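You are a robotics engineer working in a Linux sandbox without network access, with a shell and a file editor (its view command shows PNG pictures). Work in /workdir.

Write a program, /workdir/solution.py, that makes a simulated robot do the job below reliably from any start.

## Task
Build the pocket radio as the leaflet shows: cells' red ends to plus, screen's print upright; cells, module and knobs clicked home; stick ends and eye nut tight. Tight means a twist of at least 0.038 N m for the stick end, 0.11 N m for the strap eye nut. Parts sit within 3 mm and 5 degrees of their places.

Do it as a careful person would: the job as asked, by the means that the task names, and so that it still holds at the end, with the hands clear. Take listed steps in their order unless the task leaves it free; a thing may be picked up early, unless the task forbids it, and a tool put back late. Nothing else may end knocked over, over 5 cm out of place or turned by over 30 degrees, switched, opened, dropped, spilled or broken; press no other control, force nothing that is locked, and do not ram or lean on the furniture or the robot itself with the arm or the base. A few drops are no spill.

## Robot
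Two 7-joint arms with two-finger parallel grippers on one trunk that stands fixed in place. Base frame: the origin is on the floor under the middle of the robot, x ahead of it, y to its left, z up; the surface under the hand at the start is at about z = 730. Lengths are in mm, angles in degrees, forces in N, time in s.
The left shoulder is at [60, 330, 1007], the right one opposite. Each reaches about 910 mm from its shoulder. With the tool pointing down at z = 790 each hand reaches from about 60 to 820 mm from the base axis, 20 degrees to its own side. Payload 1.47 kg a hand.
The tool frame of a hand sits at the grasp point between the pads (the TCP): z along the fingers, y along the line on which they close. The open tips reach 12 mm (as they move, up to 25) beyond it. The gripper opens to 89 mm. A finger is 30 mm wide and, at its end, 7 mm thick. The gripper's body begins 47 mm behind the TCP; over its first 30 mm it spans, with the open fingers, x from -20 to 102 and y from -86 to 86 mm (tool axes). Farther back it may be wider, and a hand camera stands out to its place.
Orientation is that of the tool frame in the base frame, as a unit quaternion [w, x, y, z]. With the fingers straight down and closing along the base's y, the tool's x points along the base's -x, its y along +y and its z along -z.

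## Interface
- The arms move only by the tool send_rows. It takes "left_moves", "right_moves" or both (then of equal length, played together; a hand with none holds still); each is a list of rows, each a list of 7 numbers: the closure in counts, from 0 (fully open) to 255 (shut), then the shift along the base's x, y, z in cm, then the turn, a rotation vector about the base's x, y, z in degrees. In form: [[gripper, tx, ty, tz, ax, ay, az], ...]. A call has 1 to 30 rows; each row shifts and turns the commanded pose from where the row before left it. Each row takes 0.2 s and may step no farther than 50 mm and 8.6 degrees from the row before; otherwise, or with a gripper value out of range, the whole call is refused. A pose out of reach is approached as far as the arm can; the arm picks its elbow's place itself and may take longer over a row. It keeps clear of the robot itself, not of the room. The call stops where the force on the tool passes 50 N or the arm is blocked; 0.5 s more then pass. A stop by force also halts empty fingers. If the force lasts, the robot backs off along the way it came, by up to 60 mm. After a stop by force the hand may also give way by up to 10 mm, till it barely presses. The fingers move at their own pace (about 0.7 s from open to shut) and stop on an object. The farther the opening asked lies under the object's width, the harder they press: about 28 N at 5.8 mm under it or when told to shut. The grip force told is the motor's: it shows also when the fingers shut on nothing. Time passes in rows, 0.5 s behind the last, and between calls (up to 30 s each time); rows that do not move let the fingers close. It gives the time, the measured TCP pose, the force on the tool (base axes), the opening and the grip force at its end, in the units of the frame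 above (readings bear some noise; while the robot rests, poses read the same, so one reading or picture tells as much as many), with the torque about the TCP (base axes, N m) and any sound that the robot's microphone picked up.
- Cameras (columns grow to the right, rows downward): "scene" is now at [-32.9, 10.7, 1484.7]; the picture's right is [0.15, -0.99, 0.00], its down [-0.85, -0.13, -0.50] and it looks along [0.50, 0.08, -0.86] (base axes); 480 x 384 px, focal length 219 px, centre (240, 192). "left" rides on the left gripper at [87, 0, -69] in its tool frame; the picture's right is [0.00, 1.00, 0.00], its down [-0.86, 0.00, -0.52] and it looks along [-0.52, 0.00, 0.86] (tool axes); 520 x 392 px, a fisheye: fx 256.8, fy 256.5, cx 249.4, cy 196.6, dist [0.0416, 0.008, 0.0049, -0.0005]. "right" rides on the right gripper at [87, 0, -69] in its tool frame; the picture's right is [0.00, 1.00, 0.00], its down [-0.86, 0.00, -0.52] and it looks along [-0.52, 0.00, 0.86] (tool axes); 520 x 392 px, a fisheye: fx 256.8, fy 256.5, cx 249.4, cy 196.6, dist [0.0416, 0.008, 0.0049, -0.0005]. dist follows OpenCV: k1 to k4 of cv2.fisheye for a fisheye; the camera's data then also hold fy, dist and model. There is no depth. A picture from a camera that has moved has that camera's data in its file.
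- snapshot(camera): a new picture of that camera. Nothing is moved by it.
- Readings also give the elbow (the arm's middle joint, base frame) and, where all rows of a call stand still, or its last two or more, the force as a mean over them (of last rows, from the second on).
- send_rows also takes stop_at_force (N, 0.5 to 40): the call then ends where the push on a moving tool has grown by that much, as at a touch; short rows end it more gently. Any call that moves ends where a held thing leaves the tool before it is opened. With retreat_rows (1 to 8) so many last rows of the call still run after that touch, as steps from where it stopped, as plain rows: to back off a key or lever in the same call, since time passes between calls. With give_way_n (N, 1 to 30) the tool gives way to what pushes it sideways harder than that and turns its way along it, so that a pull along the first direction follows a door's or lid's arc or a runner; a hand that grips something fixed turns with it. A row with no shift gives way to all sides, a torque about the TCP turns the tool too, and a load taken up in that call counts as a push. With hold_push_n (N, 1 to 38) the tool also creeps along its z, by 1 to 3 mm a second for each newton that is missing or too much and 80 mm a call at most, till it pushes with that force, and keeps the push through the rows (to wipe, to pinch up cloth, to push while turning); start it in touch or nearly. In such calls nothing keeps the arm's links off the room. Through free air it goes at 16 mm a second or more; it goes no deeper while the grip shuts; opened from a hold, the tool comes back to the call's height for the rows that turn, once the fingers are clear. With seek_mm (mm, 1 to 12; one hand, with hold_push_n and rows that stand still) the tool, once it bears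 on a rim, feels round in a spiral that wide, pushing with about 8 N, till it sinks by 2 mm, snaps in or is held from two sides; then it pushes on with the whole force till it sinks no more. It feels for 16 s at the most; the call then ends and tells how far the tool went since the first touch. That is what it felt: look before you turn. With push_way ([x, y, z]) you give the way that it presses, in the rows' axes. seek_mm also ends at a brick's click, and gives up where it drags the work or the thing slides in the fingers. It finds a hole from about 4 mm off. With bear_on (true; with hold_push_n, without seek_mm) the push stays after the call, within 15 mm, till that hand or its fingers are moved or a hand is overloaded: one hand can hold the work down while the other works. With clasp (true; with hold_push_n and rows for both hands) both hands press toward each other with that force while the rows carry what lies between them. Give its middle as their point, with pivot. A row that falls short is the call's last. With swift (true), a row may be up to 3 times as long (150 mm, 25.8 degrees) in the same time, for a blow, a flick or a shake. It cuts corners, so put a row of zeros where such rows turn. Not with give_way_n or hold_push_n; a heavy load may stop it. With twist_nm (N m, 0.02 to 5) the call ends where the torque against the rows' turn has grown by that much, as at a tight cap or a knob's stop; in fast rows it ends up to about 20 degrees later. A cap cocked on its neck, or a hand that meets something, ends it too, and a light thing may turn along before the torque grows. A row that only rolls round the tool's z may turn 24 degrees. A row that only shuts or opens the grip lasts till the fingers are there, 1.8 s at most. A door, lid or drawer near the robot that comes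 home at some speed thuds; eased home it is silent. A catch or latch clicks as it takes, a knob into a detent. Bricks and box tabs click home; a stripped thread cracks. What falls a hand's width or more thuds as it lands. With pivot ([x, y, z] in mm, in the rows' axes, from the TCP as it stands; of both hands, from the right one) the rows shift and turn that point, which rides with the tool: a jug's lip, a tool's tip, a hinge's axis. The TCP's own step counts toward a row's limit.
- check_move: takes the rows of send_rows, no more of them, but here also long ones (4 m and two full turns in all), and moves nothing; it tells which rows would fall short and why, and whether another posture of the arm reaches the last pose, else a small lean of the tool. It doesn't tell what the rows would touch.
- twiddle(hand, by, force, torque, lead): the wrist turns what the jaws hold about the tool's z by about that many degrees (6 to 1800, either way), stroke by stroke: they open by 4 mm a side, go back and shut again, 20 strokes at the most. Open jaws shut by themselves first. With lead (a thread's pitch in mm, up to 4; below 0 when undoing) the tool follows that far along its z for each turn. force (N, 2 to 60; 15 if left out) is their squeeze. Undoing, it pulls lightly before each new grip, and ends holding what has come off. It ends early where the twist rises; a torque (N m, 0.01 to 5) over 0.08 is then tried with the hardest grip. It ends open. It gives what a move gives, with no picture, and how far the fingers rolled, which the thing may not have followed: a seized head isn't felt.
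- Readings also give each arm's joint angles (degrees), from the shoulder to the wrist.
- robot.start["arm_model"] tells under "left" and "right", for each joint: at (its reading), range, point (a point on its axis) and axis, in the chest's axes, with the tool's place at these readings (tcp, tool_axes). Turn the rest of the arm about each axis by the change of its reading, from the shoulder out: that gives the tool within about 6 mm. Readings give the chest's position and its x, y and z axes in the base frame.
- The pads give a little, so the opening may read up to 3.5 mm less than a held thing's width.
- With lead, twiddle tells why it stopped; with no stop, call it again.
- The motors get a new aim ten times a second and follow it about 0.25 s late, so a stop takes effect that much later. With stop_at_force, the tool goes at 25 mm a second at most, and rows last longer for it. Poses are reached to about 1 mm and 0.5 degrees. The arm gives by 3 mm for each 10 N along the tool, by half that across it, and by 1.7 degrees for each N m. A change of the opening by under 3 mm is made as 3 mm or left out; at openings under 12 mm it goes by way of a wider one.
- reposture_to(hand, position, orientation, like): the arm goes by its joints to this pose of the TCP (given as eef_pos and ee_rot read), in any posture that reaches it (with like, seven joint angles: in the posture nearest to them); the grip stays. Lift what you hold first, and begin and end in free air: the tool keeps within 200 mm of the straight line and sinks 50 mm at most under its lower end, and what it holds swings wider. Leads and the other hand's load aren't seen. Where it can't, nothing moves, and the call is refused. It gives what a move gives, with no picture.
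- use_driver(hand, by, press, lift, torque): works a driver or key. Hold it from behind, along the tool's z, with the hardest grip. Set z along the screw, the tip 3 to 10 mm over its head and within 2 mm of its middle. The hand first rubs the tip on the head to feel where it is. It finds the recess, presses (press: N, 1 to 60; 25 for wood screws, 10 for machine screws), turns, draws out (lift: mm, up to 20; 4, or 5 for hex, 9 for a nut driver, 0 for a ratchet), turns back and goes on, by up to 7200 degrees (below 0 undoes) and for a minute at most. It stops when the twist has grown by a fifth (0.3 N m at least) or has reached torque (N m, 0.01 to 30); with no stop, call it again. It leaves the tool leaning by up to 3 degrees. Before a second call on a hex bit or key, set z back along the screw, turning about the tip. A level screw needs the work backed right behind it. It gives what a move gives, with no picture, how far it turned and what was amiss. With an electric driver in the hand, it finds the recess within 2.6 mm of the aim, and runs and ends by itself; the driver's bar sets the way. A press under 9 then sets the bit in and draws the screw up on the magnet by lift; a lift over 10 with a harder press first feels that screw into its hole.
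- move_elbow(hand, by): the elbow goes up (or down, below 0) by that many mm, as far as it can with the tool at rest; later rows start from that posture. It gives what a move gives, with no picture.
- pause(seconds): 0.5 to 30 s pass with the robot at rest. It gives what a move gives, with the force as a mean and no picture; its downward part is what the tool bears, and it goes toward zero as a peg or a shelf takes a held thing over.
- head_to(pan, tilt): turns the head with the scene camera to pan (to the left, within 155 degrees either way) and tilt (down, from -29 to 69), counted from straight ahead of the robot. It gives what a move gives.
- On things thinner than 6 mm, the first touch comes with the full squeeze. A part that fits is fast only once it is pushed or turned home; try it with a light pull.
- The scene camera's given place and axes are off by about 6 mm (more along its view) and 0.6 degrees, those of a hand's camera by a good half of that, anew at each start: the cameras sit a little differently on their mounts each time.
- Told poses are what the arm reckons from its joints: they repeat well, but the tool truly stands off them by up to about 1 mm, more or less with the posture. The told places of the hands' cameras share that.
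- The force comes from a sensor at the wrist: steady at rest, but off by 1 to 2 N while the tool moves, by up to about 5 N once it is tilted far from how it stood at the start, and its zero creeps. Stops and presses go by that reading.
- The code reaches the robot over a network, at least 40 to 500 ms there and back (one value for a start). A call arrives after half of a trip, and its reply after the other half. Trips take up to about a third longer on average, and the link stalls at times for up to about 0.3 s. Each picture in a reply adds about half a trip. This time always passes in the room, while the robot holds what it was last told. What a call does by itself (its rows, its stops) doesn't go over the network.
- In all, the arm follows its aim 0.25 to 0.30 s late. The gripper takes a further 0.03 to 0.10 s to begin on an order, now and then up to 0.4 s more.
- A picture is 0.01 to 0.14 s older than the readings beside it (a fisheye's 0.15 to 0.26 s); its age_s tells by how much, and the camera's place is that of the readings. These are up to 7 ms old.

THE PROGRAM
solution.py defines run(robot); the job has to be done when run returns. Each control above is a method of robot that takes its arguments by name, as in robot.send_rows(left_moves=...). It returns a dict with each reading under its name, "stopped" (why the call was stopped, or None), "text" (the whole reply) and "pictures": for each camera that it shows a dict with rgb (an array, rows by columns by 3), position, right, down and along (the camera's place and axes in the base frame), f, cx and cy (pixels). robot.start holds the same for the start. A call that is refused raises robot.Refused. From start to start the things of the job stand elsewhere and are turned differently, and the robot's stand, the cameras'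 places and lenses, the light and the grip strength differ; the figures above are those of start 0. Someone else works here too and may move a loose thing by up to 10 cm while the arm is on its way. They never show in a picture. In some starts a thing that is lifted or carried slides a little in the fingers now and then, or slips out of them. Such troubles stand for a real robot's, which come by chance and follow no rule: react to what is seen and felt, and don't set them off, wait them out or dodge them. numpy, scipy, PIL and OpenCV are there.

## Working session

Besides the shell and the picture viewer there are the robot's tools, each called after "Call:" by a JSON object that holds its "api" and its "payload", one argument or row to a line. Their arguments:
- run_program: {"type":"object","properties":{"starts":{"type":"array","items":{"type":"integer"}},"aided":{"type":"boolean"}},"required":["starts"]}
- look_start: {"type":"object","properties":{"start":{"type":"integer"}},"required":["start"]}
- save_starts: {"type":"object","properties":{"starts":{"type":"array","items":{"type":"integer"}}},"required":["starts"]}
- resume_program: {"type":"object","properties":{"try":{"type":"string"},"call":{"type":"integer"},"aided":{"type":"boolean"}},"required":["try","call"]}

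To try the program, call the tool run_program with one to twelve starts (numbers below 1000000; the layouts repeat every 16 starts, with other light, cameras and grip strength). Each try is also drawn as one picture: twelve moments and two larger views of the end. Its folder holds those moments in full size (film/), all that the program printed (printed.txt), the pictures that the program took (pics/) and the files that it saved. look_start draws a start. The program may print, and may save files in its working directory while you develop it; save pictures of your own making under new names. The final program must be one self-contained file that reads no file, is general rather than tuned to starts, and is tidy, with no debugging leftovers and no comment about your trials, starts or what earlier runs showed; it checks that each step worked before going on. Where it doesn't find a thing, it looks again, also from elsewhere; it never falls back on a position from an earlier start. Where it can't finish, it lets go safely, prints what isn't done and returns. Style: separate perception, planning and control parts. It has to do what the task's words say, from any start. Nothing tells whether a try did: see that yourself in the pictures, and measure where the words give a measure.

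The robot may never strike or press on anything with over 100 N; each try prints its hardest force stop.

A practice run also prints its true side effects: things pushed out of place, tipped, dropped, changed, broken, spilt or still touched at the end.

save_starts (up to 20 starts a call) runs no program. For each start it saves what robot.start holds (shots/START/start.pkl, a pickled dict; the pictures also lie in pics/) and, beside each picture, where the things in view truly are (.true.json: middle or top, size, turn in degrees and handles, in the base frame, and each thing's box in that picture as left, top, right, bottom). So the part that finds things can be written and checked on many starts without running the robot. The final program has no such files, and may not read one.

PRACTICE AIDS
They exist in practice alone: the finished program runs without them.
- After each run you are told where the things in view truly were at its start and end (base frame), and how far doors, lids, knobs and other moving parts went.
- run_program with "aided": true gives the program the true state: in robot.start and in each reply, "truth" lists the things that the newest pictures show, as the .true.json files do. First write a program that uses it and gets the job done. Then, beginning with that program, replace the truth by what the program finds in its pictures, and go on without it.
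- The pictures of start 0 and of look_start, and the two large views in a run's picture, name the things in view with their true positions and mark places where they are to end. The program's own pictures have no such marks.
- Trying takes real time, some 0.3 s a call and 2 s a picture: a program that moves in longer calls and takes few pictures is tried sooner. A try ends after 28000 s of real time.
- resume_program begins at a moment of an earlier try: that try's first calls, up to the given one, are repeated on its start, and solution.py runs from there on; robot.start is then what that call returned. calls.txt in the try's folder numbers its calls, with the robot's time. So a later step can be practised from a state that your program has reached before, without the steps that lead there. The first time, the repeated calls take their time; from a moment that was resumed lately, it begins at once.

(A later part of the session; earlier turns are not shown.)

```bash
cd /workdir && cat src/a_geometry.py src/b_models.py src/b_models2.py src/b_models3.py src/b_models4.py
```

```text
"""Builds the pocket radio from the parts that lie around its jig.

Lengths are in mm and angles in degrees; a pose is a 4 x 4 matrix. The file has five parts:
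geometry, models of the things, perception, planning, and control with the job's steps.
"""
import itertools

import cv2
import numpy as np
from scipy.optimize import least_squares
from scipy.spatial.transform import Rotation

# ======================================================================================
# Geometry
# ======================================================================================

X, Y, Z = np.eye(3)


def shift(x=0.0, y=0.0, z=0.0):
    pose = np.eye(4)
    pose[:3, 3] = x, y, z
    return pose


def turn(axis, angle=1.0):
    """A turn about the origin; the axis's length multiplies the angle."""
    pose = np.eye(4)
    pose[:3, :3] = cv2.Rodrigues(np.radians(angle) * np.asarray(axis, float))[0]
    return pose


def inverse(pose):
    back = np.eye(4)
    back[:3, :3] = pose[:3, :3].T
    back[:3, 3] = -pose[:3, :3].T @ pose[:3, 3]
    return back


def apply(pose, points):
    return np.asarray(points, float) @ pose[:3, :3].T + pose[:3, 3]


def placed(pose, position):
    """The same orientation at another position."""
    moved = pose.copy()
    moved[:3, 3] = position
    return moved


def nudged(pose, step, about=None):
    """The pose after a shift step[:3] and a turn step[3:] about a point, both in the outer axes."""
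    about = pose[:3, 3] if about is None else about
    return shift(*(about + step[:3])) @ turn(step[3:]) @ shift(*-about) @ pose


def turn_between(start, end):
    """The rotation vector, in the outer axes, that leads from one orientation to the other."""
    return Rotation.from_matrix(end[:3, :3] @ start[:3, :3].T).as_rotvec(degrees=True)


def swing(start, end):
    """The rotation vector of the shortest turn from one direction to the other."""
    axis = np.cross(start, end)
    return unit(axis) * np.degrees(np.arctan2(norm(axis), np.dot(start, end)))


def norm(vectors):
    return np.linalg.norm(vectors, axis=-1)


def unit(vectors):
    return vectors / np.maximum(norm(vectors), 1e-9)[..., None]


def heading(vector):
    return np.degrees(np.arctan2(vector[1], vector[0]))


def wrapped(angle, period=360.0):
    return (angle + period / 2) % period - period / 2


# ======================================================================================
# Models of the things
# ======================================================================================

BENCH_Z = 730.0
BOARD_Z = 741.0

# The shell's frame has its origin under the shell's middle, on the board; x points to the gimbals' side.
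# A floor mark: its place, its bars and the window around it (half sizes), and the colour mix that shows it.
PLUS = [(5.6, 1.5), (1.5, 5.6)], (6.7, 6.7), (0, 1, 0)
MINUS = [(1.5, 5.6)], (4, 7.4), (0, 1, 0)
FLOOR_MARKS = [((-42.0, 25.5, 3.2), *PLUS), ((-42.0, -49.5, 3.2), *PLUS),
               ((-42.0, 50.65, 3.2), *MINUS), ((-42.0, -24.35, 3.2), *MINUS),
               ((29.3, 43.9, 3.2), [(2.4, 17.75)], (6.7, 20), (1, 0, -1)),
               ((29.3, -44.05, 3.2), [(4.0, 17.75)], (6.7, 20), (-1, 0, 1))]


def disc(diameter, x=0.0, y=0.0):
    angles = np.linspace(0, 2 * np.pi, 24 if diameter > 10 else 12, endpoint=False)
    return np.c_[x + diameter / 2 * np.cos(angles), y + diameter / 2 * np.sin(angles)]


def oblong(length, width, x=0.0, y=0.0, corner=0.0):
    angles = np.radians([0, 30, 60, 90] if corner else [45])
    return np.array([(x + sx * (length / 2 - corner) + corner * np.cos(a + k * np.pi / 2),
                      y + sy * (width / 2 - corner) + corner * np.sin(a + k * np.pi / 2))
                     for k, (sx, sy) in enumerate(((1, 1), (-1, 1), (-1, -1), (1, -1))) for a in angles])


def spaced(length, spacing):
    """Evenly spread fractions of a length, about the spacing apart."""
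    count = max(1, int(length / spacing + 0.63))
    return (np.arange(count) + 0.5) / count


class Prism:
    """A convex outline drawn out along z; with no height, it is a print or a hole in a surface."""

    def __init__(self, outline, low, high, colour=None, pose=np.eye(4), edged=True):
        self.outline, self.low, self.high = outline, low, high
        self.colour, self.pose, self.edged = colour, pose, edged
        self.sides = np.c_[np.roll(outline, -1, 0) - outline, np.zeros(len(outline))]
        self.outward = unit(np.cross(self.sides, Z))
        normals = np.vstack([self.outward, Z, -Z]) @ pose[:3, :3].T
        offsets = np.r_[(self.outward[:, :2] * outline).sum(1), high, -low] + normals @ pose[:3, 3]
        self.planes = np.c_[normals, -offsets]
        self.corners = apply(pose, [(*point, z) for z in (low, high) for point in outline])

    def clearance(self, points):
        """How far the points lie outside; below zero inside."""
        return (points @ self.planes[:, :3].T + self.planes[:, 3]).max(-1)

    def edges(self, spacing):
        """Points on the edges, each with its direction and the normals of the two faces that meet there."""
        found = []
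        for i, (corner, side, out) in enumerate(zip(self.outline, self.sides, self.outward)):
            for fraction in spaced(norm(side), spacing):
                point = corner + fraction * side[:2]
                found.append([(*point, self.high), side / spacing * spaced(norm(side), spacing)[0] * 2,
                              out if self.high > self.low else -Z, Z])
                if self.high > self.low:
                    found.append([(*point, self.low), found[-1][1], out, -Z])
            if self.high - self.low > 2.5:
                for fraction in spaced(self.high - self.low, spacing):
                    found.append([(*corner, self.low + fraction * (self.high - self.low)), Z, out, self.outward[i - 1]])
        found = np.array(found) @ self.pose[:3, :3].T
        found[:, 0] += self.pose[:3, 3]
        return found

    def skin(self, spacing):
        """Points spread over the faces, each with its normal."""
        least, size = self.outline.min(0), np.ptp(self.outline, axis=0)
        caps = [least + size * fractions for fractions in itertools.product(*(spaced(s, spacing) for s in size))]
        caps = [point for point in caps if ((point - self.outline) * self.outward[:, :2]).sum(1).max() < -0.8]
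        found = [[(*point, self.high), Z] for point in caps]
        if self.high - self.low > 2.5:
            found += [[(*point, self.low), -Z] for point in caps]
            ends = np.cumsum(norm(self.sides))
            for along in spaced(ends[-1], spacing) * ends[-1]:
                i = np.searchsorted(ends, along)
                point = self.outline[i] + self.sides[i, :2] * (1 - (ends[i] - along) / norm(self.sides[i]))
                found += [[(*point, self.low + fraction * (self.high - self.low)), self.outward[i]]
                          for fraction in spaced(self.high - self.low, spacing)]
        found = np.reshape(found, (-1, 2, 3)) @ self.pose[:3, :3].T
        found[:, 0] += self.pose[:3, 3]
        return found


class Shape:
    """A thing made of prisms, with the sample points by which it is fitted to pictures."""

    def __init__(self, prisms, spacing=None):
        self.solids = [prism for prism in prisms if prism.high > prism.low]
        self.planes = np.vstack([solid.planes for solid in self.solids])
        self.firsts = np.cumsum([0] + [len(solid.planes) for solid in self.solids[:-1]])
        self.corners = np.vstack([solid.corners for solid in self.solids])
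        self.middle = (self.corners.min(0) + self.corners.max(0)) / 2
        self.radius = norm(self.corners - self.middle).max()
        if spacing:
            self.edges = np.vstack([prism.edges(spacing) for prism in prisms if prism.edged])
            skin, colours = [], []
            for i, prism in enumerate(prisms):
                points = prism.skin(1.4 * spacing)
                for cover in prisms[i + 1:]:
                    points = points[cover.clearance(points[:, 0]) > 0.8]
                if prism.colour:
                    skin.append(points)
                    colours += [prism.colour] * len(points)
            self.skin, self.colours = np.vstack(skin), np.array(colours)

    def clearance(self, points):
        return np.min([solid.clearance(points) for solid in self.solids], 0)

    def hides(self, points, eye):
        """Which of the points the shape hides from the eye; all in the shape's own frame."""
        start = points @ self.planes[:, :3].T + self.planes[:, 3] + 0.15
        rate = (eye - points) @ self.planes[:, :3].T
        crossing = -start / np.where(np.abs(rate) < 1e-9, 1e-9, rate)
        enter = np.maximum.reduceat(np.where(rate <= -1e-9, crossing, 0.0), self.firsts, 1)
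        leave = np.minimum.reduceat(np.where(rate > -1e-9, crossing, 1.0), self.firsts, 1)
        return (np.maximum(enter, 0) < np.minimum(leave, 1)).any(1)


def finger_reach(opening):
    """How far the fingertips stand beyond the TCP."""
    return np.interp(opening, [0, 8, 19, 33, 47, 68, 89], [24.6, 25.2, 25.4, 24.8, 23.3, 19.0, 12.1])


def finger_prisms(opening):
    """The two fingers with their links, in the tool's frame."""
    tip, half = finger_reach(opening), opening / 2
    return [prism for side in (1, -1) for prism in (
        Prism(oblong(30, 7, 0, side * (half + 3.5)), tip - 40, tip),
        Prism(oblong(20, 12, 0, side * (half + 6)), tip - 40, tip - 7),
        Prism(oblong(36, 20, 0, side * (half + 11)), -50, tip - 38),
        Prism(oblong(28, 42, 0, side * (half + 22)), -50, tip - 52))]


PALM = Prism(oblong(46, 172, 3), -150, -47)
HAND_CAMERA = Prism(oblong(76, 90, 64), -110, -47)

SIDES = (1, -1)
ALONG_Y = turn(X, -90)

# Things that stay where they are, in the shell's frame.
BACK_SHELL = Shape([Prism(oblong(130, 158, corner=12), 0, 7.5, "dark"), Prism(disc(4.7, 9), 30, 53.5, "steel")], 4)
JIG = Shape([Prism(outline, 0, 6.5) for a in SIDES for b in SIDES
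             for outline in (oblong(6, 36, 68.8 * a, 68 * b), oblong(36, 6, 53.8 * a, 83 * b))])
BOARD = Shape([Prism(oblong(300, 640, -35), -30, 0)]
              + [Prism(oblong(3, 44, x, y), 0, 3) for x in (-127.5, -106.5) for y in (167, 268)]
              + [Prism(oblong(30, 7, -30, y), 0, 6.5) for y in (-181.5, -241.7)])
BENCH = Shape([Prism(oblong(3000, 3000), -60, BENCH_Z - BOARD_Z)])
SURROUNDINGS = Shape([Prism(oblong(400, 700, 200), -50, 330, pose=shift(155, -30, -11) @ turn(Y, 25)),
                      Prism(oblong(90, 110, 195, 315), -11, 16), Prism(oblong(400, 400, 180, 715), -11, 5)])

# The parts, each in a frame that lies as the shell's once the part is in its place.
CELL = Shape([Prism(disc(18.3), -22.1, 32.3, "green", ALONG_Y), Prism(disc(18.3), -31.3, -22.1, "red", ALONG_Y),
              Prism(disc(6), -32.4, -31.3, None, ALONG_Y, edged=False)], 3)
MODULE = Shape([Prism(oblong(33.2, 23.2), 0, 24.7, "brass")], 3)
SCREEN = Shape([Prism(oblong(21.8, 108), 0, 1.0, "board"), Prism(oblong(21.3, 51.8), 1.0, 12.7, "dark"),
                Prism(oblong(16.5, 46.6), 12.7, 12.7, "display"), Prism(oblong(7.9, 9.7, 0, -15), 12.7, 12.7, "dark")]
               + [prism for side in SIDES for prism in (
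                   Prism(oblong(11, 11, 0, 44 * side), 1.0, 7.7, "steel"),
                   Prism(disc(5.5, 0, 44 * side), 7.7, 25.3, "steel"),
                   Prism(disc(4.4, 0, 32 * side), 1.0, 1.0))], 3)
FACE_SHELL = Shape([Prism(oblong(129.8, 157.8, corner=11.2), 0, 25.9, "white"),
                    Prism(oblong(16.6, 47.6, -12), 25.9, 25.9),
                    Prism(oblong(42, 29, 24.5, corner=4), 25.9, 38, "grey"),
                    Prism(disc(10, 34), 38, 38, "white"), Prism(disc(6.8, 9), 38, 38)]
                   + [Prism(disc(size, x, 44 * side), 25.9, 25.9)
                      for side in SIDES for size, x in ((39.4, 29), (8.5, -12))], 6)
KNOB = Shape([Prism(disc(15.6), 0, 12.4, "orange")], 2)
STICK_END = Shape([Prism(disc(12.5), 0, 17.5, "steel")], 2)
EYE_NUT = Shape([Prism(disc(16.4), 0, 10.1, "brass"), Prism(disc(14, 0, 16.8), -1.4, 1.4, "brass", turn(X, 90))]
                + [Prism(disc(8.6, 0, 16.8), z, z, None, turn(X, 90)) for z in (-1.4, 1.4)], 2)


def gimbal_shape(colour):
    return Shape([Prism(oblong(45.9, 45.9, corner=3), 0, 26.2, "dark"), Prism(disc(38.2), 26.2, 30.6, colour),
                  Prism(disc(31.1), 30.6, 30.6, "dark"), Prism(disc(7), 30.6, 39, None, edged=False),
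                  Prism(disc(3.8), 39, 48, "steel")]
                 + [Prism(disc(3.8, 19 * a, 19 * b), 26.8, 26.8) for a in SIDES for b in SIDES], 4)


# Colours against the board's wood, as log(red / green), log(blue / green) and log brightness: mean and spread.
COLOURS = {"wood": ((0.0, 0.0, -0.03), (0.04, 0.055, 0.28)), "mat": ((-0.31, 0.16, -0.1), (0.05, 0.045, 0.3)),
           "red": ((0.8, 0.1, -0.6), (0.3, 0.13, 0.45)), "green": ((-0.72, -0.33, -0.4), (0.18, 0.12, 0.35)),
           "blue": ((-0.48, 0.72, -0.6), (0.15, 0.16, 0.5)), "orange": ((0.36, -0.37, -0.25), (0.12, 0.2, 0.35)),
           "brass": ((0.06, -0.42, -0.25), (0.09, 0.22, 0.45)), "white": ((-0.13, 0.25, 0.3), (0.05, 0.06, 0.28)),
           "grey": ((-0.14, 0.28, -0.38), (0.04, 0.05, 0.25)), "steel": ((-0.11, 0.2, 0.05), (0.06, 0.08, 0.35)),
           "display": ((-0.19, 0.18, 0.28), (0.05, 0.07, 0.2)), "board": ((-0.45, -0.08, -0.67), (0.17, 0.12, 0.33)),
           "dark": ((-0.1, 0.17, -1.0), (0.13, 0.16, 0.4))}

UPRIGHT = np.eye(4)
LYING = turn(Y, 90)


class Kind:
    """A sort of part: its shape, the colours that give it away and the ways in which it can lie.

    A rest is an orientation with the turn about the vertical after which the part looks the same.
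    """

    def __init__(self, name, shape, colours, blob, rests):
        self.name, self.shape, self.colours, self.blob, self.rests = name, shape, colours, blob, rests


KINDS = {kind.name: kind for kind in (
    Kind("face shell", FACE_SHELL, ("white",), 60, [(UPRIGHT, 360)]),
    Kind("pitch gimbal", gimbal_shape("blue"), ("blue", "dark"), 22, [(UPRIGHT, 90), (LYING, 360)]),
    Kind("throttle gimbal", gimbal_shape("red"), ("red", "dark"), 22, [(UPRIGHT, 90), (LYING, 360)]),
    Kind("cell", CELL, ("green",), 18, [(UPRIGHT, 360)]),
    Kind("screen board", SCREEN, ("board", "display"), 36, [(UPRIGHT, 360)]),
    Kind("link module", MODULE, ("brass",), 15, [(UPRIGHT, 180), (LYING, 180)]),
    Kind("knob", KNOB, ("orange",), 7, [(UPRIGHT, 0), (LYING, 180)]),
    Kind("eye nut", EYE_NUT, ("brass",), 8,
         [(LYING @ turn(Z, roll), 360) for roll in (0, 60, 120)] + [(turn(Y, 115) @ turn(Z, 90), 360), (UPRIGHT, 180)]),
    Kind("stick end", STICK_END, ("steel",), 7, [(LYING, 180), (UPRIGHT, 0)]))}


def ground_height(site, points):
    """The height of the bench, the board or what is fixed on it under each point."""
    local = apply(inverse(site), points)
    heights = np.full(len(local), BENCH_Z - BOARD_Z)
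    for solid in BOARD.solids + JIG.solids + BACK_SHELL.solids[:1]:
        inside = (np.abs(local[:, :2] - solid.outline.mean(0)) < np.ptp(solid.outline, axis=0) / 2).all(1)
        heights[inside] = np.maximum(heights[inside], solid.high)
    return heights + BOARD_Z
```

```bash
cd /workdir && cat src/c_view.py src/d_calib.py src/e_fit.py src/f_find.py
```

```text
# ======================================================================================
# Perception
# ======================================================================================

CAMERA_IN_TOOL = shift(87, 0, -69) @ turn(Z, 90) @ turn(X, -31.11)


class View:
    """One picture with the pose of its camera and, for a hand's camera, of the tool."""

    def __init__(self, picture, tool_position=None, opening=0.0):
        self.rgb = np.asarray(picture["rgb"], np.float32)
        self.focal = np.array([picture["f"], picture.get("fy", picture["f"])])
        self.centre = np.array([picture["cx"], picture["cy"]])
        self.distortion = picture.get("dist")
        self.camera = np.eye(4)
        self.camera[:3] = np.transpose([picture[key] for key in ("right", "down", "along", "position")])
        self.gripper = Shape([PALM, *finger_prisms(opening)])
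        self.tensors = {0: edge_tensor(self.rgb)}
        self.tints, self.likeness = None, {}
        self.tool = None
        if tool_position is not None:
            self.tool = placed(self.camera @ inverse(CAMERA_IN_TOOL), tool_position)
            self.camera = self.tool @ CAMERA_IN_TOOL

    def project(self, points, camera=None):
        local = apply(inverse(self.camera if camera is None else camera), points)
        if self.distortion is None:
            return self.centre + self.focal * local[..., :2] / np.maximum(local[..., 2:], 1.0)
        radius = norm(local[..., :2]) + 1e-9
        angle = np.arctan2(radius, local[..., 2])
        bent = angle * np.polyval([*self.distortion[::-1], 1.0], angle ** 2)
        return self.centre + self.focal * local[..., :2] * (bent / radius)[..., None]

    def tensor(self, blur=0):
        """The edge tensor, smeared over so many pixels for a rough search."""
        if blur not in self.tensors:
            self.tensors[blur] = cv2.GaussianBlur(self.tensors[0], (0, 0), blur) * np.hypot(1, blur)
        return self.tensors[blur]

    def balance(self, site):
        """Takes the board's wood as the measure for all colours."""
        spots = np.array([(x, y, 0) for x in range(-180, 111, 12) for y in range(-312, 313, 12)
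                          if abs(x) > 75 or abs(y) > 90])
        spots = apply(site, spots)
        spots = spots[in_sight(self, spots, [])]
        rgb = cv2.GaussianBlur(self.rgb, (0, 0), 0.7)
        colours = sample(rgb, self.project(spots)[None])[0] if len(spots) > 30 else rgb[:200:4, ::4].reshape(-1, 3)
        red, green, blue = colours.T
        woody = colours[(red > 1.05 * green) & (green > 1.15 * blue)]
        logs = np.log(rgb / np.median(woody if len(woody) > 20 else colours, 0) + 0.06)
        self.tints = logs @ np.float32([[1, 0, 1 / 3], [-1, -1, 1 / 3], [0, 1, 1 / 3]])

    def colour(self, name):
        """Per pixel, from 0 to 1, how much more it looks like this colour than like the ground."""
        def density(key):
            mean, spread = np.float32(COLOURS[key])
            return np.exp(-0.5 * (((self.tints - mean) / spread) ** 2).sum(2)) / spread.prod()

        if not self.likeness:
            self.likeness["ground"] = density("wood") + density("mat") + 2.0
        if name not in self.likeness:
            own = density(name)
            self.likeness[name] = own / (own + self.likeness["ground"])
        return self.likeness[name]

    def flattened(self, frame, half, scale, image=None):
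        """The picture laid on the frame's xy plane: rows run along its x, columns along its y."""
        xs, ys = (np.arange(-round(h * scale), round(h * scale) + 1) / scale for h in half)
        points = apply(frame, np.stack(np.broadcast_arrays(xs[:, None], ys[None], 0.0), -1))
        return sample(self.rgb if image is None else image, self.project(points))


def sample(image, pixels):
    pixels = np.asarray(pixels, np.float32)
    return cv2.remap(image, pixels[..., 0], pixels[..., 1], cv2.INTER_LINEAR)


def peak(response):
    """The highest value of a response map and its place, from the map's middle, finer than a cell."""
    cell = np.array(np.unravel_index(response.argmax(), response.shape))
    place = cell - (np.array(response.shape) - 1) / 2
    if (cell == 0).any() or (cell == np.array(response.shape) - 1).any():
        return -1.0, place
    for axis, step in enumerate(np.eye(2, dtype=int)):
        before, top, after = (response[tuple(cell + k * step)] for k in (-1, 0, 1))
        place[axis] += 0.5 * (before - after) / min(before - 2 * top + after, -1e-9)
    return float(response.max()), place


def mark_template(bars, half, scale):
    """A picture of a mark that is made of centred bars, each given by its half sizes."""
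    xs, ys = (np.abs(np.arange(-round(h * scale), round(h * scale) + 1)) for h in half)
    ink = [np.outer(np.clip(a * scale - xs + 0.5, 0, 1), np.clip(b * scale - ys + 0.5, 0, 1)) for a, b in bars]
    return cv2.GaussianBlur(np.max(ink, 0).astype(np.float32), (0, 0), 0.45 * scale)


def match_mark(view, shell, mark, reach, scale=3):
    """How well a floor mark fits at each offset from the place where the shell's pose puts it."""
    place, bars, half, tint = mark
    patch = view.flattened(shell @ shift(*place), np.add(half, reach), scale) @ np.float32(tint)
    if sum(tint) == 0:
        patch = cv2.GaussianBlur(patch - np.median(patch), (0, 0), 0.5 * scale)
        patch = np.maximum(patch - 0.15 * patch.max(), 0)
    return cv2.matchTemplate(patch, mark_template(bars, half, scale), cv2.TM_CCOEFF_NORMED)


def see_marks(view, shell, reach):
    """The floor marks that the view shows, as places on the shell and their pixels."""
    joint = sum(np.maximum(match_mark(view, shell, mark, reach, 1.5), 0) ** 2 for mark in FLOOR_MARKS)
    shell = shell @ shift(*peak(joint)[1] / 1.5)
    places, pixels = [], []
    for mark in FLOOR_MARKS:
        score, offset = peak(match_mark(view, shell, mark, 3))
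        if score > 0.72:
            places.append(mark[0])
            pixels.append(view.project(apply(shell @ shift(*offset / 3), mark[0])))
    return np.reshape(places, (-1, 3)), np.reshape(pixels, (-1, 2))


def calibrate(views, shell):
    """Fits a hand camera's mount and the back shell's pose to the floor marks in several views.

    Returns the mount, the shell's pose and how many marks bear them out.
    """
    def unpack(x):
        return nudged(CAMERA_IN_TOOL, x[:6]), shell @ shift(x[6], x[7]) @ turn(Z, x[8])

    def misses(x):
        mount, pose = unpack(x)
        slack = x[9:].reshape(-1, 6)
        return np.concatenate([view.project(apply(pose, places), nudged(view.tool, give) @ mount) - pixels
                               for view, give, (places, pixels) in zip(views, slack, seen)])

    spread = np.r_[[5.0] * 3, [0.6] * 3, 50, 50, 10, np.tile([0.35] * 3 + [0.06] * 3, len(views))]
    x = np.zeros(len(spread))
    for reach in (22, 4):
        seen = [see_marks(view, unpack(x)[1], reach) for view in views]
        x = least_squares(lambda x: np.r_[misses(x).ravel() / 0.2, x / spread], x, loss="soft_l1", x_scale=spread).x
        for view in views:
            view.camera = view.tool @ unpack(x)[0]
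    calibrate.x=x; calibrate.m=misses(x); calibrate.seen=seen
    return *unpack(x), int((norm(misses(x)) < 0.6).sum())


def edge_tensor(rgb):
    """Per pixel, how strongly the colour changes in each direction, apart from the local brightness."""
    mixed = rgb @ np.float32([[0.33, 1.1, 0.0], [0.34, -1.1, 1.0], [0.33, 0.0, -1.0]])
    mixed = cv2.GaussianBlur(mixed, (0, 0), 0.6)
    level = cv2.GaussianBlur(mixed[..., 0], (0, 0), 7)[..., None] + 25
    gx, gy = (cv2.Sobel(mixed, cv2.CV_32F, *order, ksize=3, scale=1 / 8) / level for order in ((1, 0), (0, 1)))
    return np.dstack([(gx * gx).sum(2), (gx * gy).sum(2), (gy * gy).sum(2)])


def edge_strength(tensor, pixels, normals):
    """The strength of edges that run square to the normals; pixels is (points, samples, 2)."""
    xx, xy, yy = np.moveaxis(sample(tensor, pixels), -1, 0)
    nx, ny = normals.astype(np.float32).T[..., None]
    across = xx * nx * nx + 2 * xy * nx * ny + yy * ny * ny
    return np.sqrt(np.maximum(2 * across - xx - yy, 0))


def in_sight(view, points, blockers):
    """Which points lie in the picture and are not hidden by the gripper or the blockers."""
    pixels = view.project(points)
    height, width = view.rgb.shape[:2]
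    seen = ((pixels > 4) & (pixels < (width - 5, height - 5))).all(1) & (norm(pixels - view.centre) < 290)
    for shape, pose in [*blockers, (view.gripper, view.tool)]:
        back = inverse(pose)
        seen &= ~shape.hides(apply(back, points), apply(back, view.camera[:3, 3]))
    return seen


def outline_in(view, shape, pose, blockers=()):
    """The shape's visible edge points, with their pixels, their normals in the picture and their weights."""
    point, tangent, first, second = np.moveaxis(shape.edges, 1, 0)
    sight = unit(apply(inverse(pose), view.camera[:3, 3]) - point)
    facing = np.sort([(sight * first).sum(1), (sight * second).sum(1)], 0)
    rim = (facing[0] <= 0) & (facing[1] > 0)
    crease = (facing[0] > 0) & ((first * second).sum(1) < 0.5)
    chosen = np.flatnonzero(rim | crease)
    chosen = chosen[in_sight(view, apply(pose, point[chosen]), [*blockers, (shape, pose)])]
    points = apply(pose, point[chosen])
    pixels = view.project(points)
    along = view.project(apply(pose, point[chosen] + tangent[chosen])) - pixels
    weights = norm(along) * np.where(rim[chosen], 1.0, 0.5)
    outline_in.chosen=chosen
    return points, pixels, unit(along) @ [[0, 1], [-1, 0]], weights


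def edge_offsets(view, pixels, normals, reach):
    """How far along each normal the likeliest edge lies, and how clear it is, from 0 to 1."""
    steps = np.arange(-reach - 0.5, reach + 0.6, 0.5)
    profile = edge_strength(view.tensor(), pixels[:, None] + steps[:, None] * normals[:, None], normals)
    before, here, after = profile[:, :-2], profile[:, 1:-1], profile[:, 2:]
    merit = np.sqrt(here) * np.exp(-(steps[1:-1] / reach) ** 2) * (here > before) * (here >= after)
    best = np.arange(len(pixels)), merit.argmax(1)
    bend = np.minimum(before - 2 * here + after, -1e-9)[best]
    offsets = steps[1:-1][best[1]] + 0.25 * np.clip((before - after)[best] / bend, -1, 1)
    return offsets, np.tanh(here[best] / 0.06) ** 2 * (merit[best] > 0)


def refine(shape, pose, views, frame, spread, blockers=(), reaches=(4, 3, 2, 1.5)):
    """Moves the shape until its edges lie on those of the views.

    The spread tells how far the pose may be off, in shifts and turns along the frame's axes.
    """
    axes = np.kron(np.eye(2), frame[:3, :3])
    about, start, step = frame[:3, 3], pose, np.zeros(6)
    for reach in reaches:
        slopes, offsets, weights = [np.zeros((0, 6))], [], []
        for view in views:
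            points, pixels, normals, weight = outline_in(view, shape, pose, blockers)
            if len(points):
                offset, clarity = edge_offsets(view, pixels, normals, reach)
                pull = np.transpose([((view.project(points + 0.1 * axis) - pixels) * normals).sum(1) * 10
                                     for axis in (X, Y, Z)])
                slopes.append(np.c_[pull, np.radians(np.cross(points - about, pull))] @ axes)
                offsets += [*offset]
                weights += [*(weight * clarity)]
        slopes, offsets, change = np.vstack(slopes), np.array(offsets), np.zeros(6)
        for _ in range(4):
            trust = weights / (1 + ((offsets - slopes @ change) / (0.35 * reach)) ** 2)
            change = np.linalg.solve((slopes.T * trust) @ slopes + np.diag(np.power(spread, -2.0)),
                                     (slopes.T * trust) @ offsets - step * np.power(spread, -2.0))
        step += change
        pose = nudged(start, axes @ step, about)
    return pose


def agreement(shape, pose, views, shifts=np.zeros((1, 3)), blockers=(), slack=0.0):
    """How well the views bear out the shape's edges and colours at each shift of the pose, from 0 to 1."""
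    edges, most, colours = np.zeros(len(shifts)), 1e-9, {}
    middle = apply(pose, shape.middle)
    for view in views:
        slides = view.project(middle + shifts) - view.project(middle)
        _, pixels, normals, weights = outline_in(view, shape, pose, blockers)
        if len(pixels):
            blur = round(0.5 * slack * view.focal[0] / norm(middle - view.camera[:3, 3]))
            edges += weights @ np.tanh(edge_strength(view.tensor(blur), pixels[:, None] + slides, normals) / 0.06)
            most += weights.sum()
        points = apply(pose, shape.skin[:, 0])
        facing = (unit(view.camera[:3, 3] - points) * (shape.skin[:, 1] @ pose[:3, :3].T)).sum(1)
        chosen = np.flatnonzero(facing > 0.25)
        chosen = chosen[in_sight(view, points[chosen], [*blockers, (shape, pose)])]
        for name in set(shape.colours[chosen]):
            pixels = view.project(points[chosen[shape.colours[chosen] == name]])
            colours.setdefault(name, []).append(sample(view.colour(name), pixels[:, None] + slides))
    if not colours:
        return np.zeros(len(shifts))
    colours = [np.vstack(parts) for parts in colours.values()]
    return 0.6 * edges / most + 0.4 * np.average([c.mean(0) for c in colours], 0, [len(c) ** 0.5 for c in colours])


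def candidates(kind, views, site, centre, half, count):
    """The places within a window where the kind's colours gather in a blob of its size."""
    frame = placed(site, (*centre[:2], BOARD_Z + kind.shape.middle[2]))
    half = np.add(half, 2 * kind.blob) // 2 * 2
    cells = np.stack(np.meshgrid(*(np.arange(-h, h + 1, 8.0) for h in half), [0.0], indexing="ij"), -1)
    totals, cover = 0.0, 1e-6
    for view in views:
        points = apply(frame, cells.reshape(-1, 3))
        weight = in_sight(view, points, []) * unit(view.camera[:3, 3] - points)[:, 2] ** 4
        maps = np.dstack([view.flattened(frame, half, 0.5, view.colour(name)) for name in kind.colours])
        weight = cv2.resize(weight.reshape(cells.shape[:2]), maps.shape[1::-1])[..., None]
        totals, cover = totals + weight * maps, cover + weight
    response = 1.0
    for layer in np.moveaxis(totals / (cover + 0.02), -1, 0):
        inner, outer = (cv2.GaussianBlur(layer, (0, 0), kind.blob * factor) for factor in (0.35, 0.9))
        response = response * np.maximum(inner - outer, 0)
    response = response ** (1 / len(kind.colours))
    tops = np.argwhere((response >= cv2.dilate(response, np.ones((kind.blob | 1,) * 2))) & (response > 0.02))
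    tops = sorted(tops, key=lambda top: -response[tuple(top)])
    inside = [top * 2.0 - half for top in tops if (np.abs(top * 2.0 - half) <= half - 2 * kind.blob + 2).all()]
    return [apply(frame, (*place, 0)) for place in inside[:count]]


def restings(shape, orientation, place, site):
    """The poses in which the shape could lie about this place: level, or leaning where the ground steps."""
    pose = shift(*place[:2]) @ orientation @ shift(*-shape.middle)
    points = apply(pose, shape.edges[:, 0])
    points = points[points[:, 2] < points[:, 2].min() + 6]
    slopes = np.mgrid[-0.45:0.46:0.05, -0.45:0.46:0.05].reshape(2, -1).T
    found = {}
    for offset in (0 * X, 6 * X, -6 * X, 6 * Y, -6 * Y):
        ground = ground_height(site, points + offset)
        lifts = ((ground - points[:, 2]) - slopes @ (points - place)[:, :2].T).max(1)
        best = np.argmin(lifts + 0.5 * norm(slopes)) if np.ptp(ground) else norm(slopes).argmin()
        lean = swing(Z, np.r_[-slopes[best], 1])
        key = (*np.round(lean / 8), round(lifts[best] / 4))
        found.setdefault(key, nudged(pose, np.r_[0, 0, lifts[best], lean], np.r_[place[:2], 0]))
    return list(found.values())


def examine(kind, views, site, place, blockers=(), rests=None):
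    """The likeliest pose of a part near this place, and how well it agrees with the views."""
    shape = kind.shape
    slack = max(shape.radius / 12, 1.5)
    steps = np.arange(-5, 6) * max(slack * 0.7, 1.6)
    shifts = np.array([(x, y, 0) for x in steps for y in steps])
    guesses = []
    for rest, period in rests or kind.rests:
        for yaw in np.arange(0, max(period, 1), 10 if shape.radius > 20 else 20):
            for pose in restings(shape, turn(Z, yaw) @ rest, place, site):
                scores = agreement(shape, pose, views, shifts, blockers, slack)
                guesses.append((scores.max(), shift(*shifts[scores.argmax()]) @ pose))
    fits = [settle(kind, pose, views, site, blockers, slack) for _, pose in sorted(guesses, key=lambda g: -g[0])[:5]]
    return max(fits, key=lambda fit: fit[1])


def settle(kind, pose, views, site, blockers=(), slack=2.0):
    """Refines the pose of a part that lies on the ground; it may lean only where the ground steps."""
    shape = kind.shape
    middle = apply(pose, shape.middle)
    scale = max(view.focal[0] / norm(middle - view.camera[:3, 3]) for view in views)
    ground = ground_height(site, middle + 1.1 * (apply(pose, shape.corners) - middle))
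    spread = [3, 3, 2, 4, 4, 6] if np.ptp(ground) else [3, 3, 0.1, 0.1, 0.1, 6]
    reaches = np.geomspace(max(1.5 * slack * scale, 2.5), 1.5, 5).round(1)
    pose = refine(shape, pose, views, shift(*middle), spread, blockers, reaches)
    return pose, agreement(shape, pose, views, blockers=blockers)[0]
```

```bash
cd /workdir && cat dev/ctl.py dev/rec.py dev/collect.py dev/ds.py dev/test_close.py; ls runs; ls runs/010_start16 2>/dev/null | head -60
```

```text
import numpy as np, pickle, time, json
from scipy.spatial.transform import Rotation as Rot
DOWN = np.array([[-1.,0,0],[0,1,0],[0,0,-1]])
def rz(a): return Rot.from_euler('z',a,degrees=True).as_matrix()
def ry(a): return Rot.from_euler('y',a,degrees=True).as_matrix()
def rx(a): return Rot.from_euler('x',a,degrees=True).as_matrix()
CAM=np.array([87.,0,-69])
def tip(w): return np.interp(w,[0,8,19,33,47,68,89],[24.6,25.2,25.4,24.8,23.3,19,12.1])
def counts(w): return float(np.clip((88.8-w)/.35,0,255))
N=[0]
ARM={'left': {'at': [46.74, -10.96, -18.24, 113.22, -3.49, 77.2, -150.45], 'range': [[-175.0, 175.0], [-116.0, 118.0], [-175.0, 175.0], [-3.0, 181.0], [-175.0, 175.0], [-95.0, 178.0], [-175.0, 175.0]], 'point': [[60.0, 330.0, 0.0], [60.0, 330.0, 0.0], [21.8, 370.6, 287.7], [67.3, 346.2, 297.1], [375.0, 176.9, 296.8], [375.0, 176.9, 296.8], [441.1, 139.4, 199.9]], 'axis': [[0.0, 0.0, -1.0], [0.7283, 0.6853, 0.0], [0.1303, -0.1385, -0.9818], [0.4811, 0.8746, -0.0595], [-0.8481, 0.4815, 0.2211], [0.4937, 0.8696, -0.0002], [-0.0003, 0.0004, 1.0]], 'slides': [False, False, False, False, False, False, False], 'tcp': [441.2, 139.3, 50.1], 'tool_axes': [[-1.0, 0.0005, -0.0003], [0.0005, 1.0, -0.0004], [0.0003, -0.0004, -1.0]]}, 'right': {'at': [-34.46, 24.08, 51.6, 91.5, -19.43, 73.88, -159.86], 'range': [[-175.0, 175.0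], [-116.0, 118.0], [-175.0, 175.0], [-3.0, 181.0], [-175.0, 175.0], [-95.0, 178.0], [-175.0, 175.0]], 'point': [[60.0, -330.0, 0.0], [60.0, -330.0, 0.0], [158.6, -397.7, 267.5], [206.4, -380.6, 254.2], [543.2, -284.4, 229.5], [543.2, -284.4, 229.5], [614.6, -258.2, 132.5]], 'axis': [[0.0, 0.0, 1.0], [0.5659, 0.8245, 0.0], [0.3364, -0.2309, 0.913], [-0.2384, 0.917, 0.3197], [0.9019, 0.3311, -0.2772], [-0.3446, 0.9388, 0.0002], [0.0003, 0.0003, -1.0]], 'slides': [False, False, False, False, False, False, False], 'tcp': [614.6, -258.1, -17.3], 'tool_axes': [[-1.0, -0.0002, -0.0003], [-0.0002, 1.0, 0.0003], [0.0003, 0.0003, -1.0]]}}
class Arm:
    def __init__(s,m,chest):
        s.q0=np.array(m['at']); s.rng=np.array(m['range']); s.pt=np.array(m['point'])+chest; s.ax=np.array(m['axis']); s.ax/=np.linalg.norm(s.ax,axis=1)[:,None]
        s.tcp=np.array(m['tcp'])+chest; s.R0=np.array(m['tool_axes']).T
    def fk(s,q):
        R=np.eye(3); t=np.zeros(3); P=[]; A=[]
        Rs=Rot.from_rotvec(s.ax*np.radians(q-s.q0)[:,None]).as_matrix()
        for i in range(7):
            P.append(R@s.pt[i]+t); A.append(R@s.ax[i])
            t=t+R@(s.pt[i]-Rs[i]@s.pt[i]); R=R@Rs[i]
        return R@s.tcp+t,R@s.R0,np.array(P),np.array(A)
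    def ik(s,p,R,q,qref=None):
        q=np.array(q,float); qref=q.copy() if qref is None else np.array(qref,float)
        for it in range(80):
            p1,R1,P,A=s.fk(q)
            e=np.r_[(p-p1)/300,Rot.from_matrix(R@R1.T).as_rotvec()]
            J=np.r_[np.cross(A,p1-P).T/300,A.T]
            Ji=J.T@np.linalg.inv(J@J.T+1e-3*np.eye(6))
            dq=Ji@e
            if it<60: dq=dq+(np.eye(7)-Ji@J)@np.radians(qref-q)*.2
            dq=np.degrees(dq); dq*=min(1,20/(np.abs(dq).max()+1e-9))
            q=np.clip(q+dq,s.rng[:,0]+3,s.rng[:,1]-3)
        return q,np.linalg.norm(e)
class Hand:
    def __init__(s,robot,h):
        s.r=robot; s.h=h; s.sg=1 if h=='left' else -1; s.last=robot.start; s.sh=np.array([60,330*s.sg,1007.])
        s.arm=Arm(ARM[h],np.array([0,0,1007.]))
        s.sync(); w=s.last[h+'_grip_width']; s.g=255 if s.last[h+'_gripper_force']>5 else counts(w)
    def __getitem__(s,k): return s.last[s.h+'_'+k]
    def meas(s):
        q=s['ee_rot']; return np.array(s['eef_pos'],float), Rot.from_quat([q[1],q[2],q[3],q[0]]).as_matrix()
    def sync(s): s.p,s.R=s.meas()
    def split(s,p,R):
        z=R[:,2]; ax=np.cross([0,0,-1.],z); n=np.linalg.norm(ax); t=ax/max(n,1e-9)*np.arctan2(n,-z[2])
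        Y=Rot.from_rotvec(-t).as_matrix()@R@DOWN.T; yaw=np.degrees(np.arctan2(Y[1,0],Y[0,0]))
        az=np.degrees(np.arctan2(p[1]-s.sh[1],p[0]-s.sh[0]))
        return t,az+s.sg*((s.sg*(yaw-az)+10)%360-10)
    def path(s,p,R,step=45,ang=8):
        t0,y0=s.split(s.p,s.R); t1,y1=s.split(p,R); d=np.array(p)-s.p
        n=int(max(1,np.ceil(np.linalg.norm(d)/step),np.ceil((abs(y1-y0)+np.degrees(np.linalg.norm(t1-t0)))/ang)))
        rows=[]; Rp=s.R
        for k in range(1,n+1):
            f=k/n; Rk=Rot.from_rotvec(t0+(t1-t0)*f).as_matrix()@rz(y0+(y1-y0)*f)@DOWN
            rows.append([s.g,*(d/n/10),*Rot.from_matrix(Rk@Rp.T).as_rotvec(degrees=True)]); Rp=Rk
        s.p=np.array(p,float); s.R=R
        return rows
    def send(s,rows,**k):
        rows=[[float(x) for x in r] for r in rows]
        for i in range(0,len(rows),30):
            s.last=s.r.send_rows(**{s.h+'_moves':rows[i:i+30]},**k)
            if s.last['stopped'] or 'hold_push_n' in k: s.sync(); break
        return s.last
    def show(s,t):
        p,R=s.meas(); extra={k:v for k,v in s.last.items() if not k.startswith(('left','right','chest','head','clock','text','truth','pictures','arm_model','stopped ','stops so')) and v}
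        print(f"{s.last['clock']:.0f} {s.h[0]} {t}",p.tolist(),'e',np.round(p-s.p,1).tolist(),'F',s['wrist_force'],'T',s['wrist_torque'],'w',s['grip_width'],s['gripper_force'],str(extra).replace('the force on the tool changed by as much as was asked; the commanded pose now lies on the row\'s line, as far along as the tool got','TOUCH')[:500] if extra else '')
    def go(s,p,R=None,step=45,**k):
        r=s.send(s.path(p,s.R if R is None else R,step),**k)
        if r['stopped'] and 'stop_at_force' not in k: s.show('go')
        return r
    def travel(s,p,R,z=850):
        s.send(s.path([*s.p[:2],max(z,s.p[2])],s.R)+s.path([*p[:2],max(z,p[2])],R)+s.path(p,R)+[[s.g,0,0,0,0,0,0]])
        if s.last['stopped'] or np.linalg.norm(s.meas()[0]-s.p)>2: s.show('travel'); print(s['joint angles'])
    def solve(s,p,R):
        t,yaw=s.split(p,R); az=np.degrees(np.arctan2(p[1]-s.sh[1],p[0]-s.sh[0]))
        q=np.array([-s.sg*az,10,0,120,0,50,np.clip(-180+s.sg*(yaw-az),-160,160)]); return s.arm.ik(np.array(p,float),R,q)
    def jump(s,p,R):
        q,e=s.solve(p,R); x,y,z,w=Rot.from_matrix(R).as_quat(); t0=s.last['clock']
        s.last=s.r.reposture_to(hand=s.h,position=[float(v) for v in p],orientation=[w,x,y,z],like=[float(v) for v in q])
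        s.p=np.array(p,float); s.R=R
        if np.abs(np.array(s['joint angles'])-q).max()>15: print('   jump',np.round(q).tolist(),round(e,3),'got',s['joint angles'],'e',np.round(s.meas()[0]-s.p,1),np.round(Rot.from_matrix(s.meas()[1]@R.T).as_rotvec(degrees=True),1),s.last['stopped'])
    def fine(s,p,R,tol=.6):
        for i in range(4):
            m,Rm=s.meas()
            if np.abs(m-p).max()<tol and Rot.from_matrix(Rm@R.T).magnitude()<.006: break
            if np.linalg.norm(m-s.p)>1.2 or Rot.from_matrix(Rm@s.R.T).magnitude()>.01: s.sync()
            s.send(s.path(np.array(p)+[0,0,2],R)+s.path(p,R)+[[s.g,0,0,0,0,0,0]])
        if i>1: print('   fine',i,np.round(s.meas()[0]-p,1))
    def hop(s,p,R,z=870):
        s.sync()
        if s.p[2]<z-5: s.go([*s.p[:2],z])
        for up in (0,30,70,None):
            if up is None: s.go([*p[:2],max(z,p[2])],R); print('   by rows',s['joint angles']); break
            try: s.jump([*p[:2],max(z,p[2])+up],R); break
            except s.r.Refused as e: print('   refused',up,e)
        s.sync(); s.go(p,R); s.fine(p,R)
    def grip(s,w):
        s.g=counts(w); s.send([[s.g,0,0,0,0,0,0]])
    def touch(s,d,f=3):
        s.go(s.p-[0,0,d],step=2,stop_at_force=f)
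    def push(s,f,n=8,**k):
        s.send([[s.g,0,0,0,0,0,0]]*n,hold_push_n=f,**k); s.show(f'push{f}')
    def snap(s,tag=''):
        r=s.r.snapshot(camera=s.h); N[0]+=1
        pickle.dump({'pic':r['pictures'][s.h],'truth':r.get('truth'),'hand':s.h,'state':{k:v for k,v in s.last.items() if k not in('pictures','truth')}},open(f'snap_{N[0]:02d}_{s.h}_{tag}.pkl','wb'))
        return r
    def park(s): s.hop(np.array([330,450*s.sg,950.]),rz(120*s.sg)@DOWN)
def tell(r,name,near=None):
    for t in r.get('truth') or []:
        if t['name']==name and (near is None or np.linalg.norm(np.array(t['centre'])[:2]-near[:2])<30): print('   TRUE',[v for k,v in t.items() if k not in('size','box')])


# ---- development only: records every picture with the readings before it
import pickle as _pk, time as _tm
class _Rec:
    def __init__(s, robot):
        s._r = robot; s._last = robot.start; s._n = 0; s.start = robot.start; s.Refused = robot.Refused; s.tag = ''
    def __getattr__(s, k):
        f = getattr(s._r, k)
        def call(**a):
            r = f(**a)
            if k == 'snapshot':
                s._n += 1; h = a['camera']; s.truth = r.get('truth')
                _pk.dump({'pic': r['pictures'][h], 'truth': r.get('truth'), 'hand': h, 'state': {k: v for k, v in s._last.items() if k not in ('pictures', 'truth', 'text')}}, open(f"snap_{s._n:03d}_{h}_{s.tag}.pkl", 'wb'))
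            elif k != 'check_move': s._last = r
            return r
        return call
def run(robot):
    t0=_tm.time(); print('begin',t0)
    robot=_Rec(robot); T=robot.start['truth']
    for side in ('left','right'): ARM[side]=robot.start['arm_model'][side]
    C=np.array([t['centre'] for t in T if t['name']=='radio back shell'][0]); C[2]=744
    hands={h:Hand(robot,h) for h in('left','right')}
    def snap(H,tag): robot.tag=tag; return robot.snapshot(camera=H.h)
    def az(H,p): return np.degrees(np.arctan2(p[1]-H.sh[1],p[0]-H.sh[0]))
    def jump(H,p,R):
        try: H.jump(p,R); return True
        except robot.Refused as e: print('refused',p,e); return False
    def roll(H,a):
        n=int(np.ceil(abs(a)/23)); H.send([[H.g,0,0,0,0,0,a/n]]*n); H.R=rz(a)@H.R
    jump(hands['right'],[330,-450,950.],rz(-120)@DOWN)
    parts={}
    for h,H in hands.items():
        sg=H.sg
        for y in (330,120):
            p=np.array([C[0]-30,C[1]+sg*y,1000.]); p[0]=min(p[0],560)
            yaw=sg*max(0,sg*az(H,p)+15)
            if jump(H,p,rz(yaw)@ry(15)@DOWN): snap(H,'survey')
            for t in robot.truth or []: parts[(t['name'],tuple(t['centre']))]=t
        a=az(H,C)
        p=C+[0,0,100]; d=np.hypot(*(p-H.sh)[:2])
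        if d>690: p[:2]=H.sh[:2]+(p-H.sh)[:2]*690/d
        if jump(H,p+[0,0,70],rz(a+sg*30)@DOWN):
            snap(H,'cal'); H.go(p); snap(H,'cal')
            for k in range(3): roll(H,sg*95); snap(H,'cal')
            H.go(p+[0,0,40])
        for (n,c),t in list(parts.items()):
            if n in('radio back shell','radio building board','scrap tray','radio leaflet') or 'plug' in n or abs(c[1]-C[1])>450 or sg*(c[1]-0)<0: continue
            p=np.array([c[0],c[1],870 if 'shell' in n else 835.]); d=np.hypot(*(p-H.sh)[:2])
            if d>700: p[:2]=H.sh[:2]+(p-H.sh)[:2]*700/d
            a=az(H,p)
            if jump(H,[*p[:2],870],rz(a+sg*20)@DOWN):
                H.go(p); snap(H,n.replace(' ','-')); roll(H,sg*80); snap(H,n.replace(' ','-')); H.go([*p[:2],870])
        jump(H,[330,450*sg,950.],rz(120*sg)@DOWN)
    print('end',_tm.time(),_tm.time()-t0,H.last['clock'])
import sys,glob,pickle,os,numpy as np,cv2
np.set_printoptions(linewidth=200,suppress=True,precision=2)
src=''.join(open(f).read() for f in sorted(glob.glob('/workdir/src/*.py')))
exec(compile(src,'src','exec'),globals())
RUNS={int(d.split('start')[1])%16:d for d in glob.glob('/workdir/runs/01[01]_start*')}
def load(f): return pickle.load(open(f,'rb'))
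def save(n,im): cv2.imwrite(n,np.ascontiguousarray(np.clip(im,0,255).astype(np.uint8)[...,::-1]))
def grid(ims,n):
    ims=list(ims)
    while len(ims)%n: ims.append(np.zeros_like(ims[0]))
    return np.vstack([np.hstack(ims[i:i+n]) for i in range(0,len(ims),n)])
def mkview(f):
    d=load(f); h=d['hand']; v=View(d['pic'],d['state'][h+'_eef_pos'],d['state'][h+'_grip_width']); v.hand=h; v.truth=d['truth']; v.file=f; v.state=d['state']; return v
def views(s,tag='',h=''): return [mkview(f) for f in sorted(glob.glob(f'{RUNS[s]}/snap_*{h}_{tag}*.pkl'))]
def true(v,name,near=None):
    t=[t for t in v.truth if t['name']==name]
    if near is not None: t.sort(key=lambda t:np.hypot(*(np.array(t['centre'])-near)[:2]))
    return t[0] if t else None
class Virt:
    """upright virtual pinhole view toward c for drawing"""
    def __init__(s,v,c,size,px,g=.7):
        s.v=v; s.c=np.array(c,float); s.e=v.camera[:3,3]; a=unit(s.c-s.e); r=np.cross(a,Z)
        if norm(r)<.1: r=-v.camera[:3,0]
        s.r=unit(r-a*(a@r)); s.d=np.cross(a,s.r); s.a=a; s.k=px/size; s.px=px
        t=(np.arange(px)-px/2+.5)/s.k; uv=v.project(s.c+t[None,:,None]*s.r+t[:,None,None]*s.d).astype(np.float32)
        im=cv2.remap(v.rgb,uv[...,0],uv[...,1],cv2.INTER_CUBIC); s.im=(255*(np.clip(im,0,255)/255)**g).astype(np.uint8)
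    def uv(s,P):
        d=P-s.e; d=d*(norm(s.c-s.e)/(d@s.a))[:,None]; return np.c_[d@s.r,d@s.d]*s.k+s.px/2-.5
    def dots(s,P,col=(0,255,255),r=1):
        for u in s.uv(P): cv2.circle(s.im,tuple(int(x) for x in np.round(u*16)),int(r*16),col,-1,cv2.LINE_AA,4)
        return s
    def text(s,t): cv2.putText(s.im,t,(3,12),0,.42,(255,255,0),1,cv2.LINE_AA); return s
def cviews(s,tag='',h=''):
    cal=load('/workdir/dev/cal.pkl'); V=views(s,tag,h)
    for v in V: v.camera=v.tool@cal[s,v.hand][0]; v.shell=cal[s,v.hand][1]
    return V
NAMES={'lithium cell':'cell','link module':'link module','screen board':'screen board','throttle gimbal':'throttle gimbal','pitch gimbal':'pitch gimbal','radio face shell':'face shell','trim knob':'knob','stick end':'stick end','strap eye nut':'eye nut'}
def tilt(p): return np.degrees(np.arccos(np.clip(p[2,2],-1,1)))
import sys; sys.path.insert(0,'/workdir/dev')
from ds import *
import time
res={}; bad=[]
for s in range(16):
    for n,k in NAMES.items():
        if sys.argv[1:] and not any(a in k for a in sys.argv[1:]): continue
        VV=cviews(s,n.replace(' ','-')); K=KINDS[k]
        for i in range(0,len(VV),2):
            V=VV[i:i+2]; t=true(V[0],n,V[0].tool[:3,3]); c=np.array(t['centre']); site=V[0].shell; t0=time.time()
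            for v in V: v.balance(site)
            cs=candidates(K,V,site,c+[3,-4,0],(30,30),1)
            if not cs: print('no candidate',s,k); continue
            p,sc=examine(K,V,site,cs[0]); e=apply(p,K.shape.middle)-c
            ey=wrapped(heading(p[:3,2] if t['tilt']>60 and k not in('cell','link module') else p[:3,1] if k=='cell' else p[:3,0])-t['yaw'],90) if k!='knob' else 0
            if k in('cell','screen board','face shell'): ey=wrapped(heading(-p[:3,1])-t['yaw'])
            et=0 if k=='cell' else min(abs(tilt(p)-t['tilt']),abs(180-tilt(p)-t['tilt']) if k in('stick end','link module') else 99)
            res.setdefault(k,[]).append([sc,norm(cs[0][:2]-c[:2]),*e,ey,et,time.time()-t0])
            if norm(e)>2.2 or abs(ey)>4 or et>2.5:
                print(s,k,'sc %.2f'%sc,'cand',cs[0][:2]-c[:2],'e',e,'yaw %.1f tilt %.1f true %d'%(ey,tilt(p),t['tilt']))
                bad+=[Virt(v,c,K.shape.radius*2.8,250).dots(outline_in(v,K.shape,p)[0],(255,0,255),1).text(f'{s} {k}').im for v in V]
for k,r in res.items():
    r=np.array(r); print(k,len(r),'score',np.percentile(r[:,0],[0,50]),'cand max %.1f'%r[:,1].max(),'mean',r[:,2:].mean(0),'sd',r[:,2:-1].std(0))
if os.path.exists('/workdir/pics/a.png'): os.remove('/workdir/pics/a.png')
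if bad: save('/workdir/pics/a.png',grid(bad[:36],6))
002_start1
003_start0
004_start0
005_start0
006_start0
007_start0
008_start0
009_start0
010_start11
010_start15
010_start3
010_start6
010_start8
011_start16
011_start17
011_start18
011_start20
011_start21
011_start23
011_start25
011_start26
011_start28
011_start29
011_start30
```

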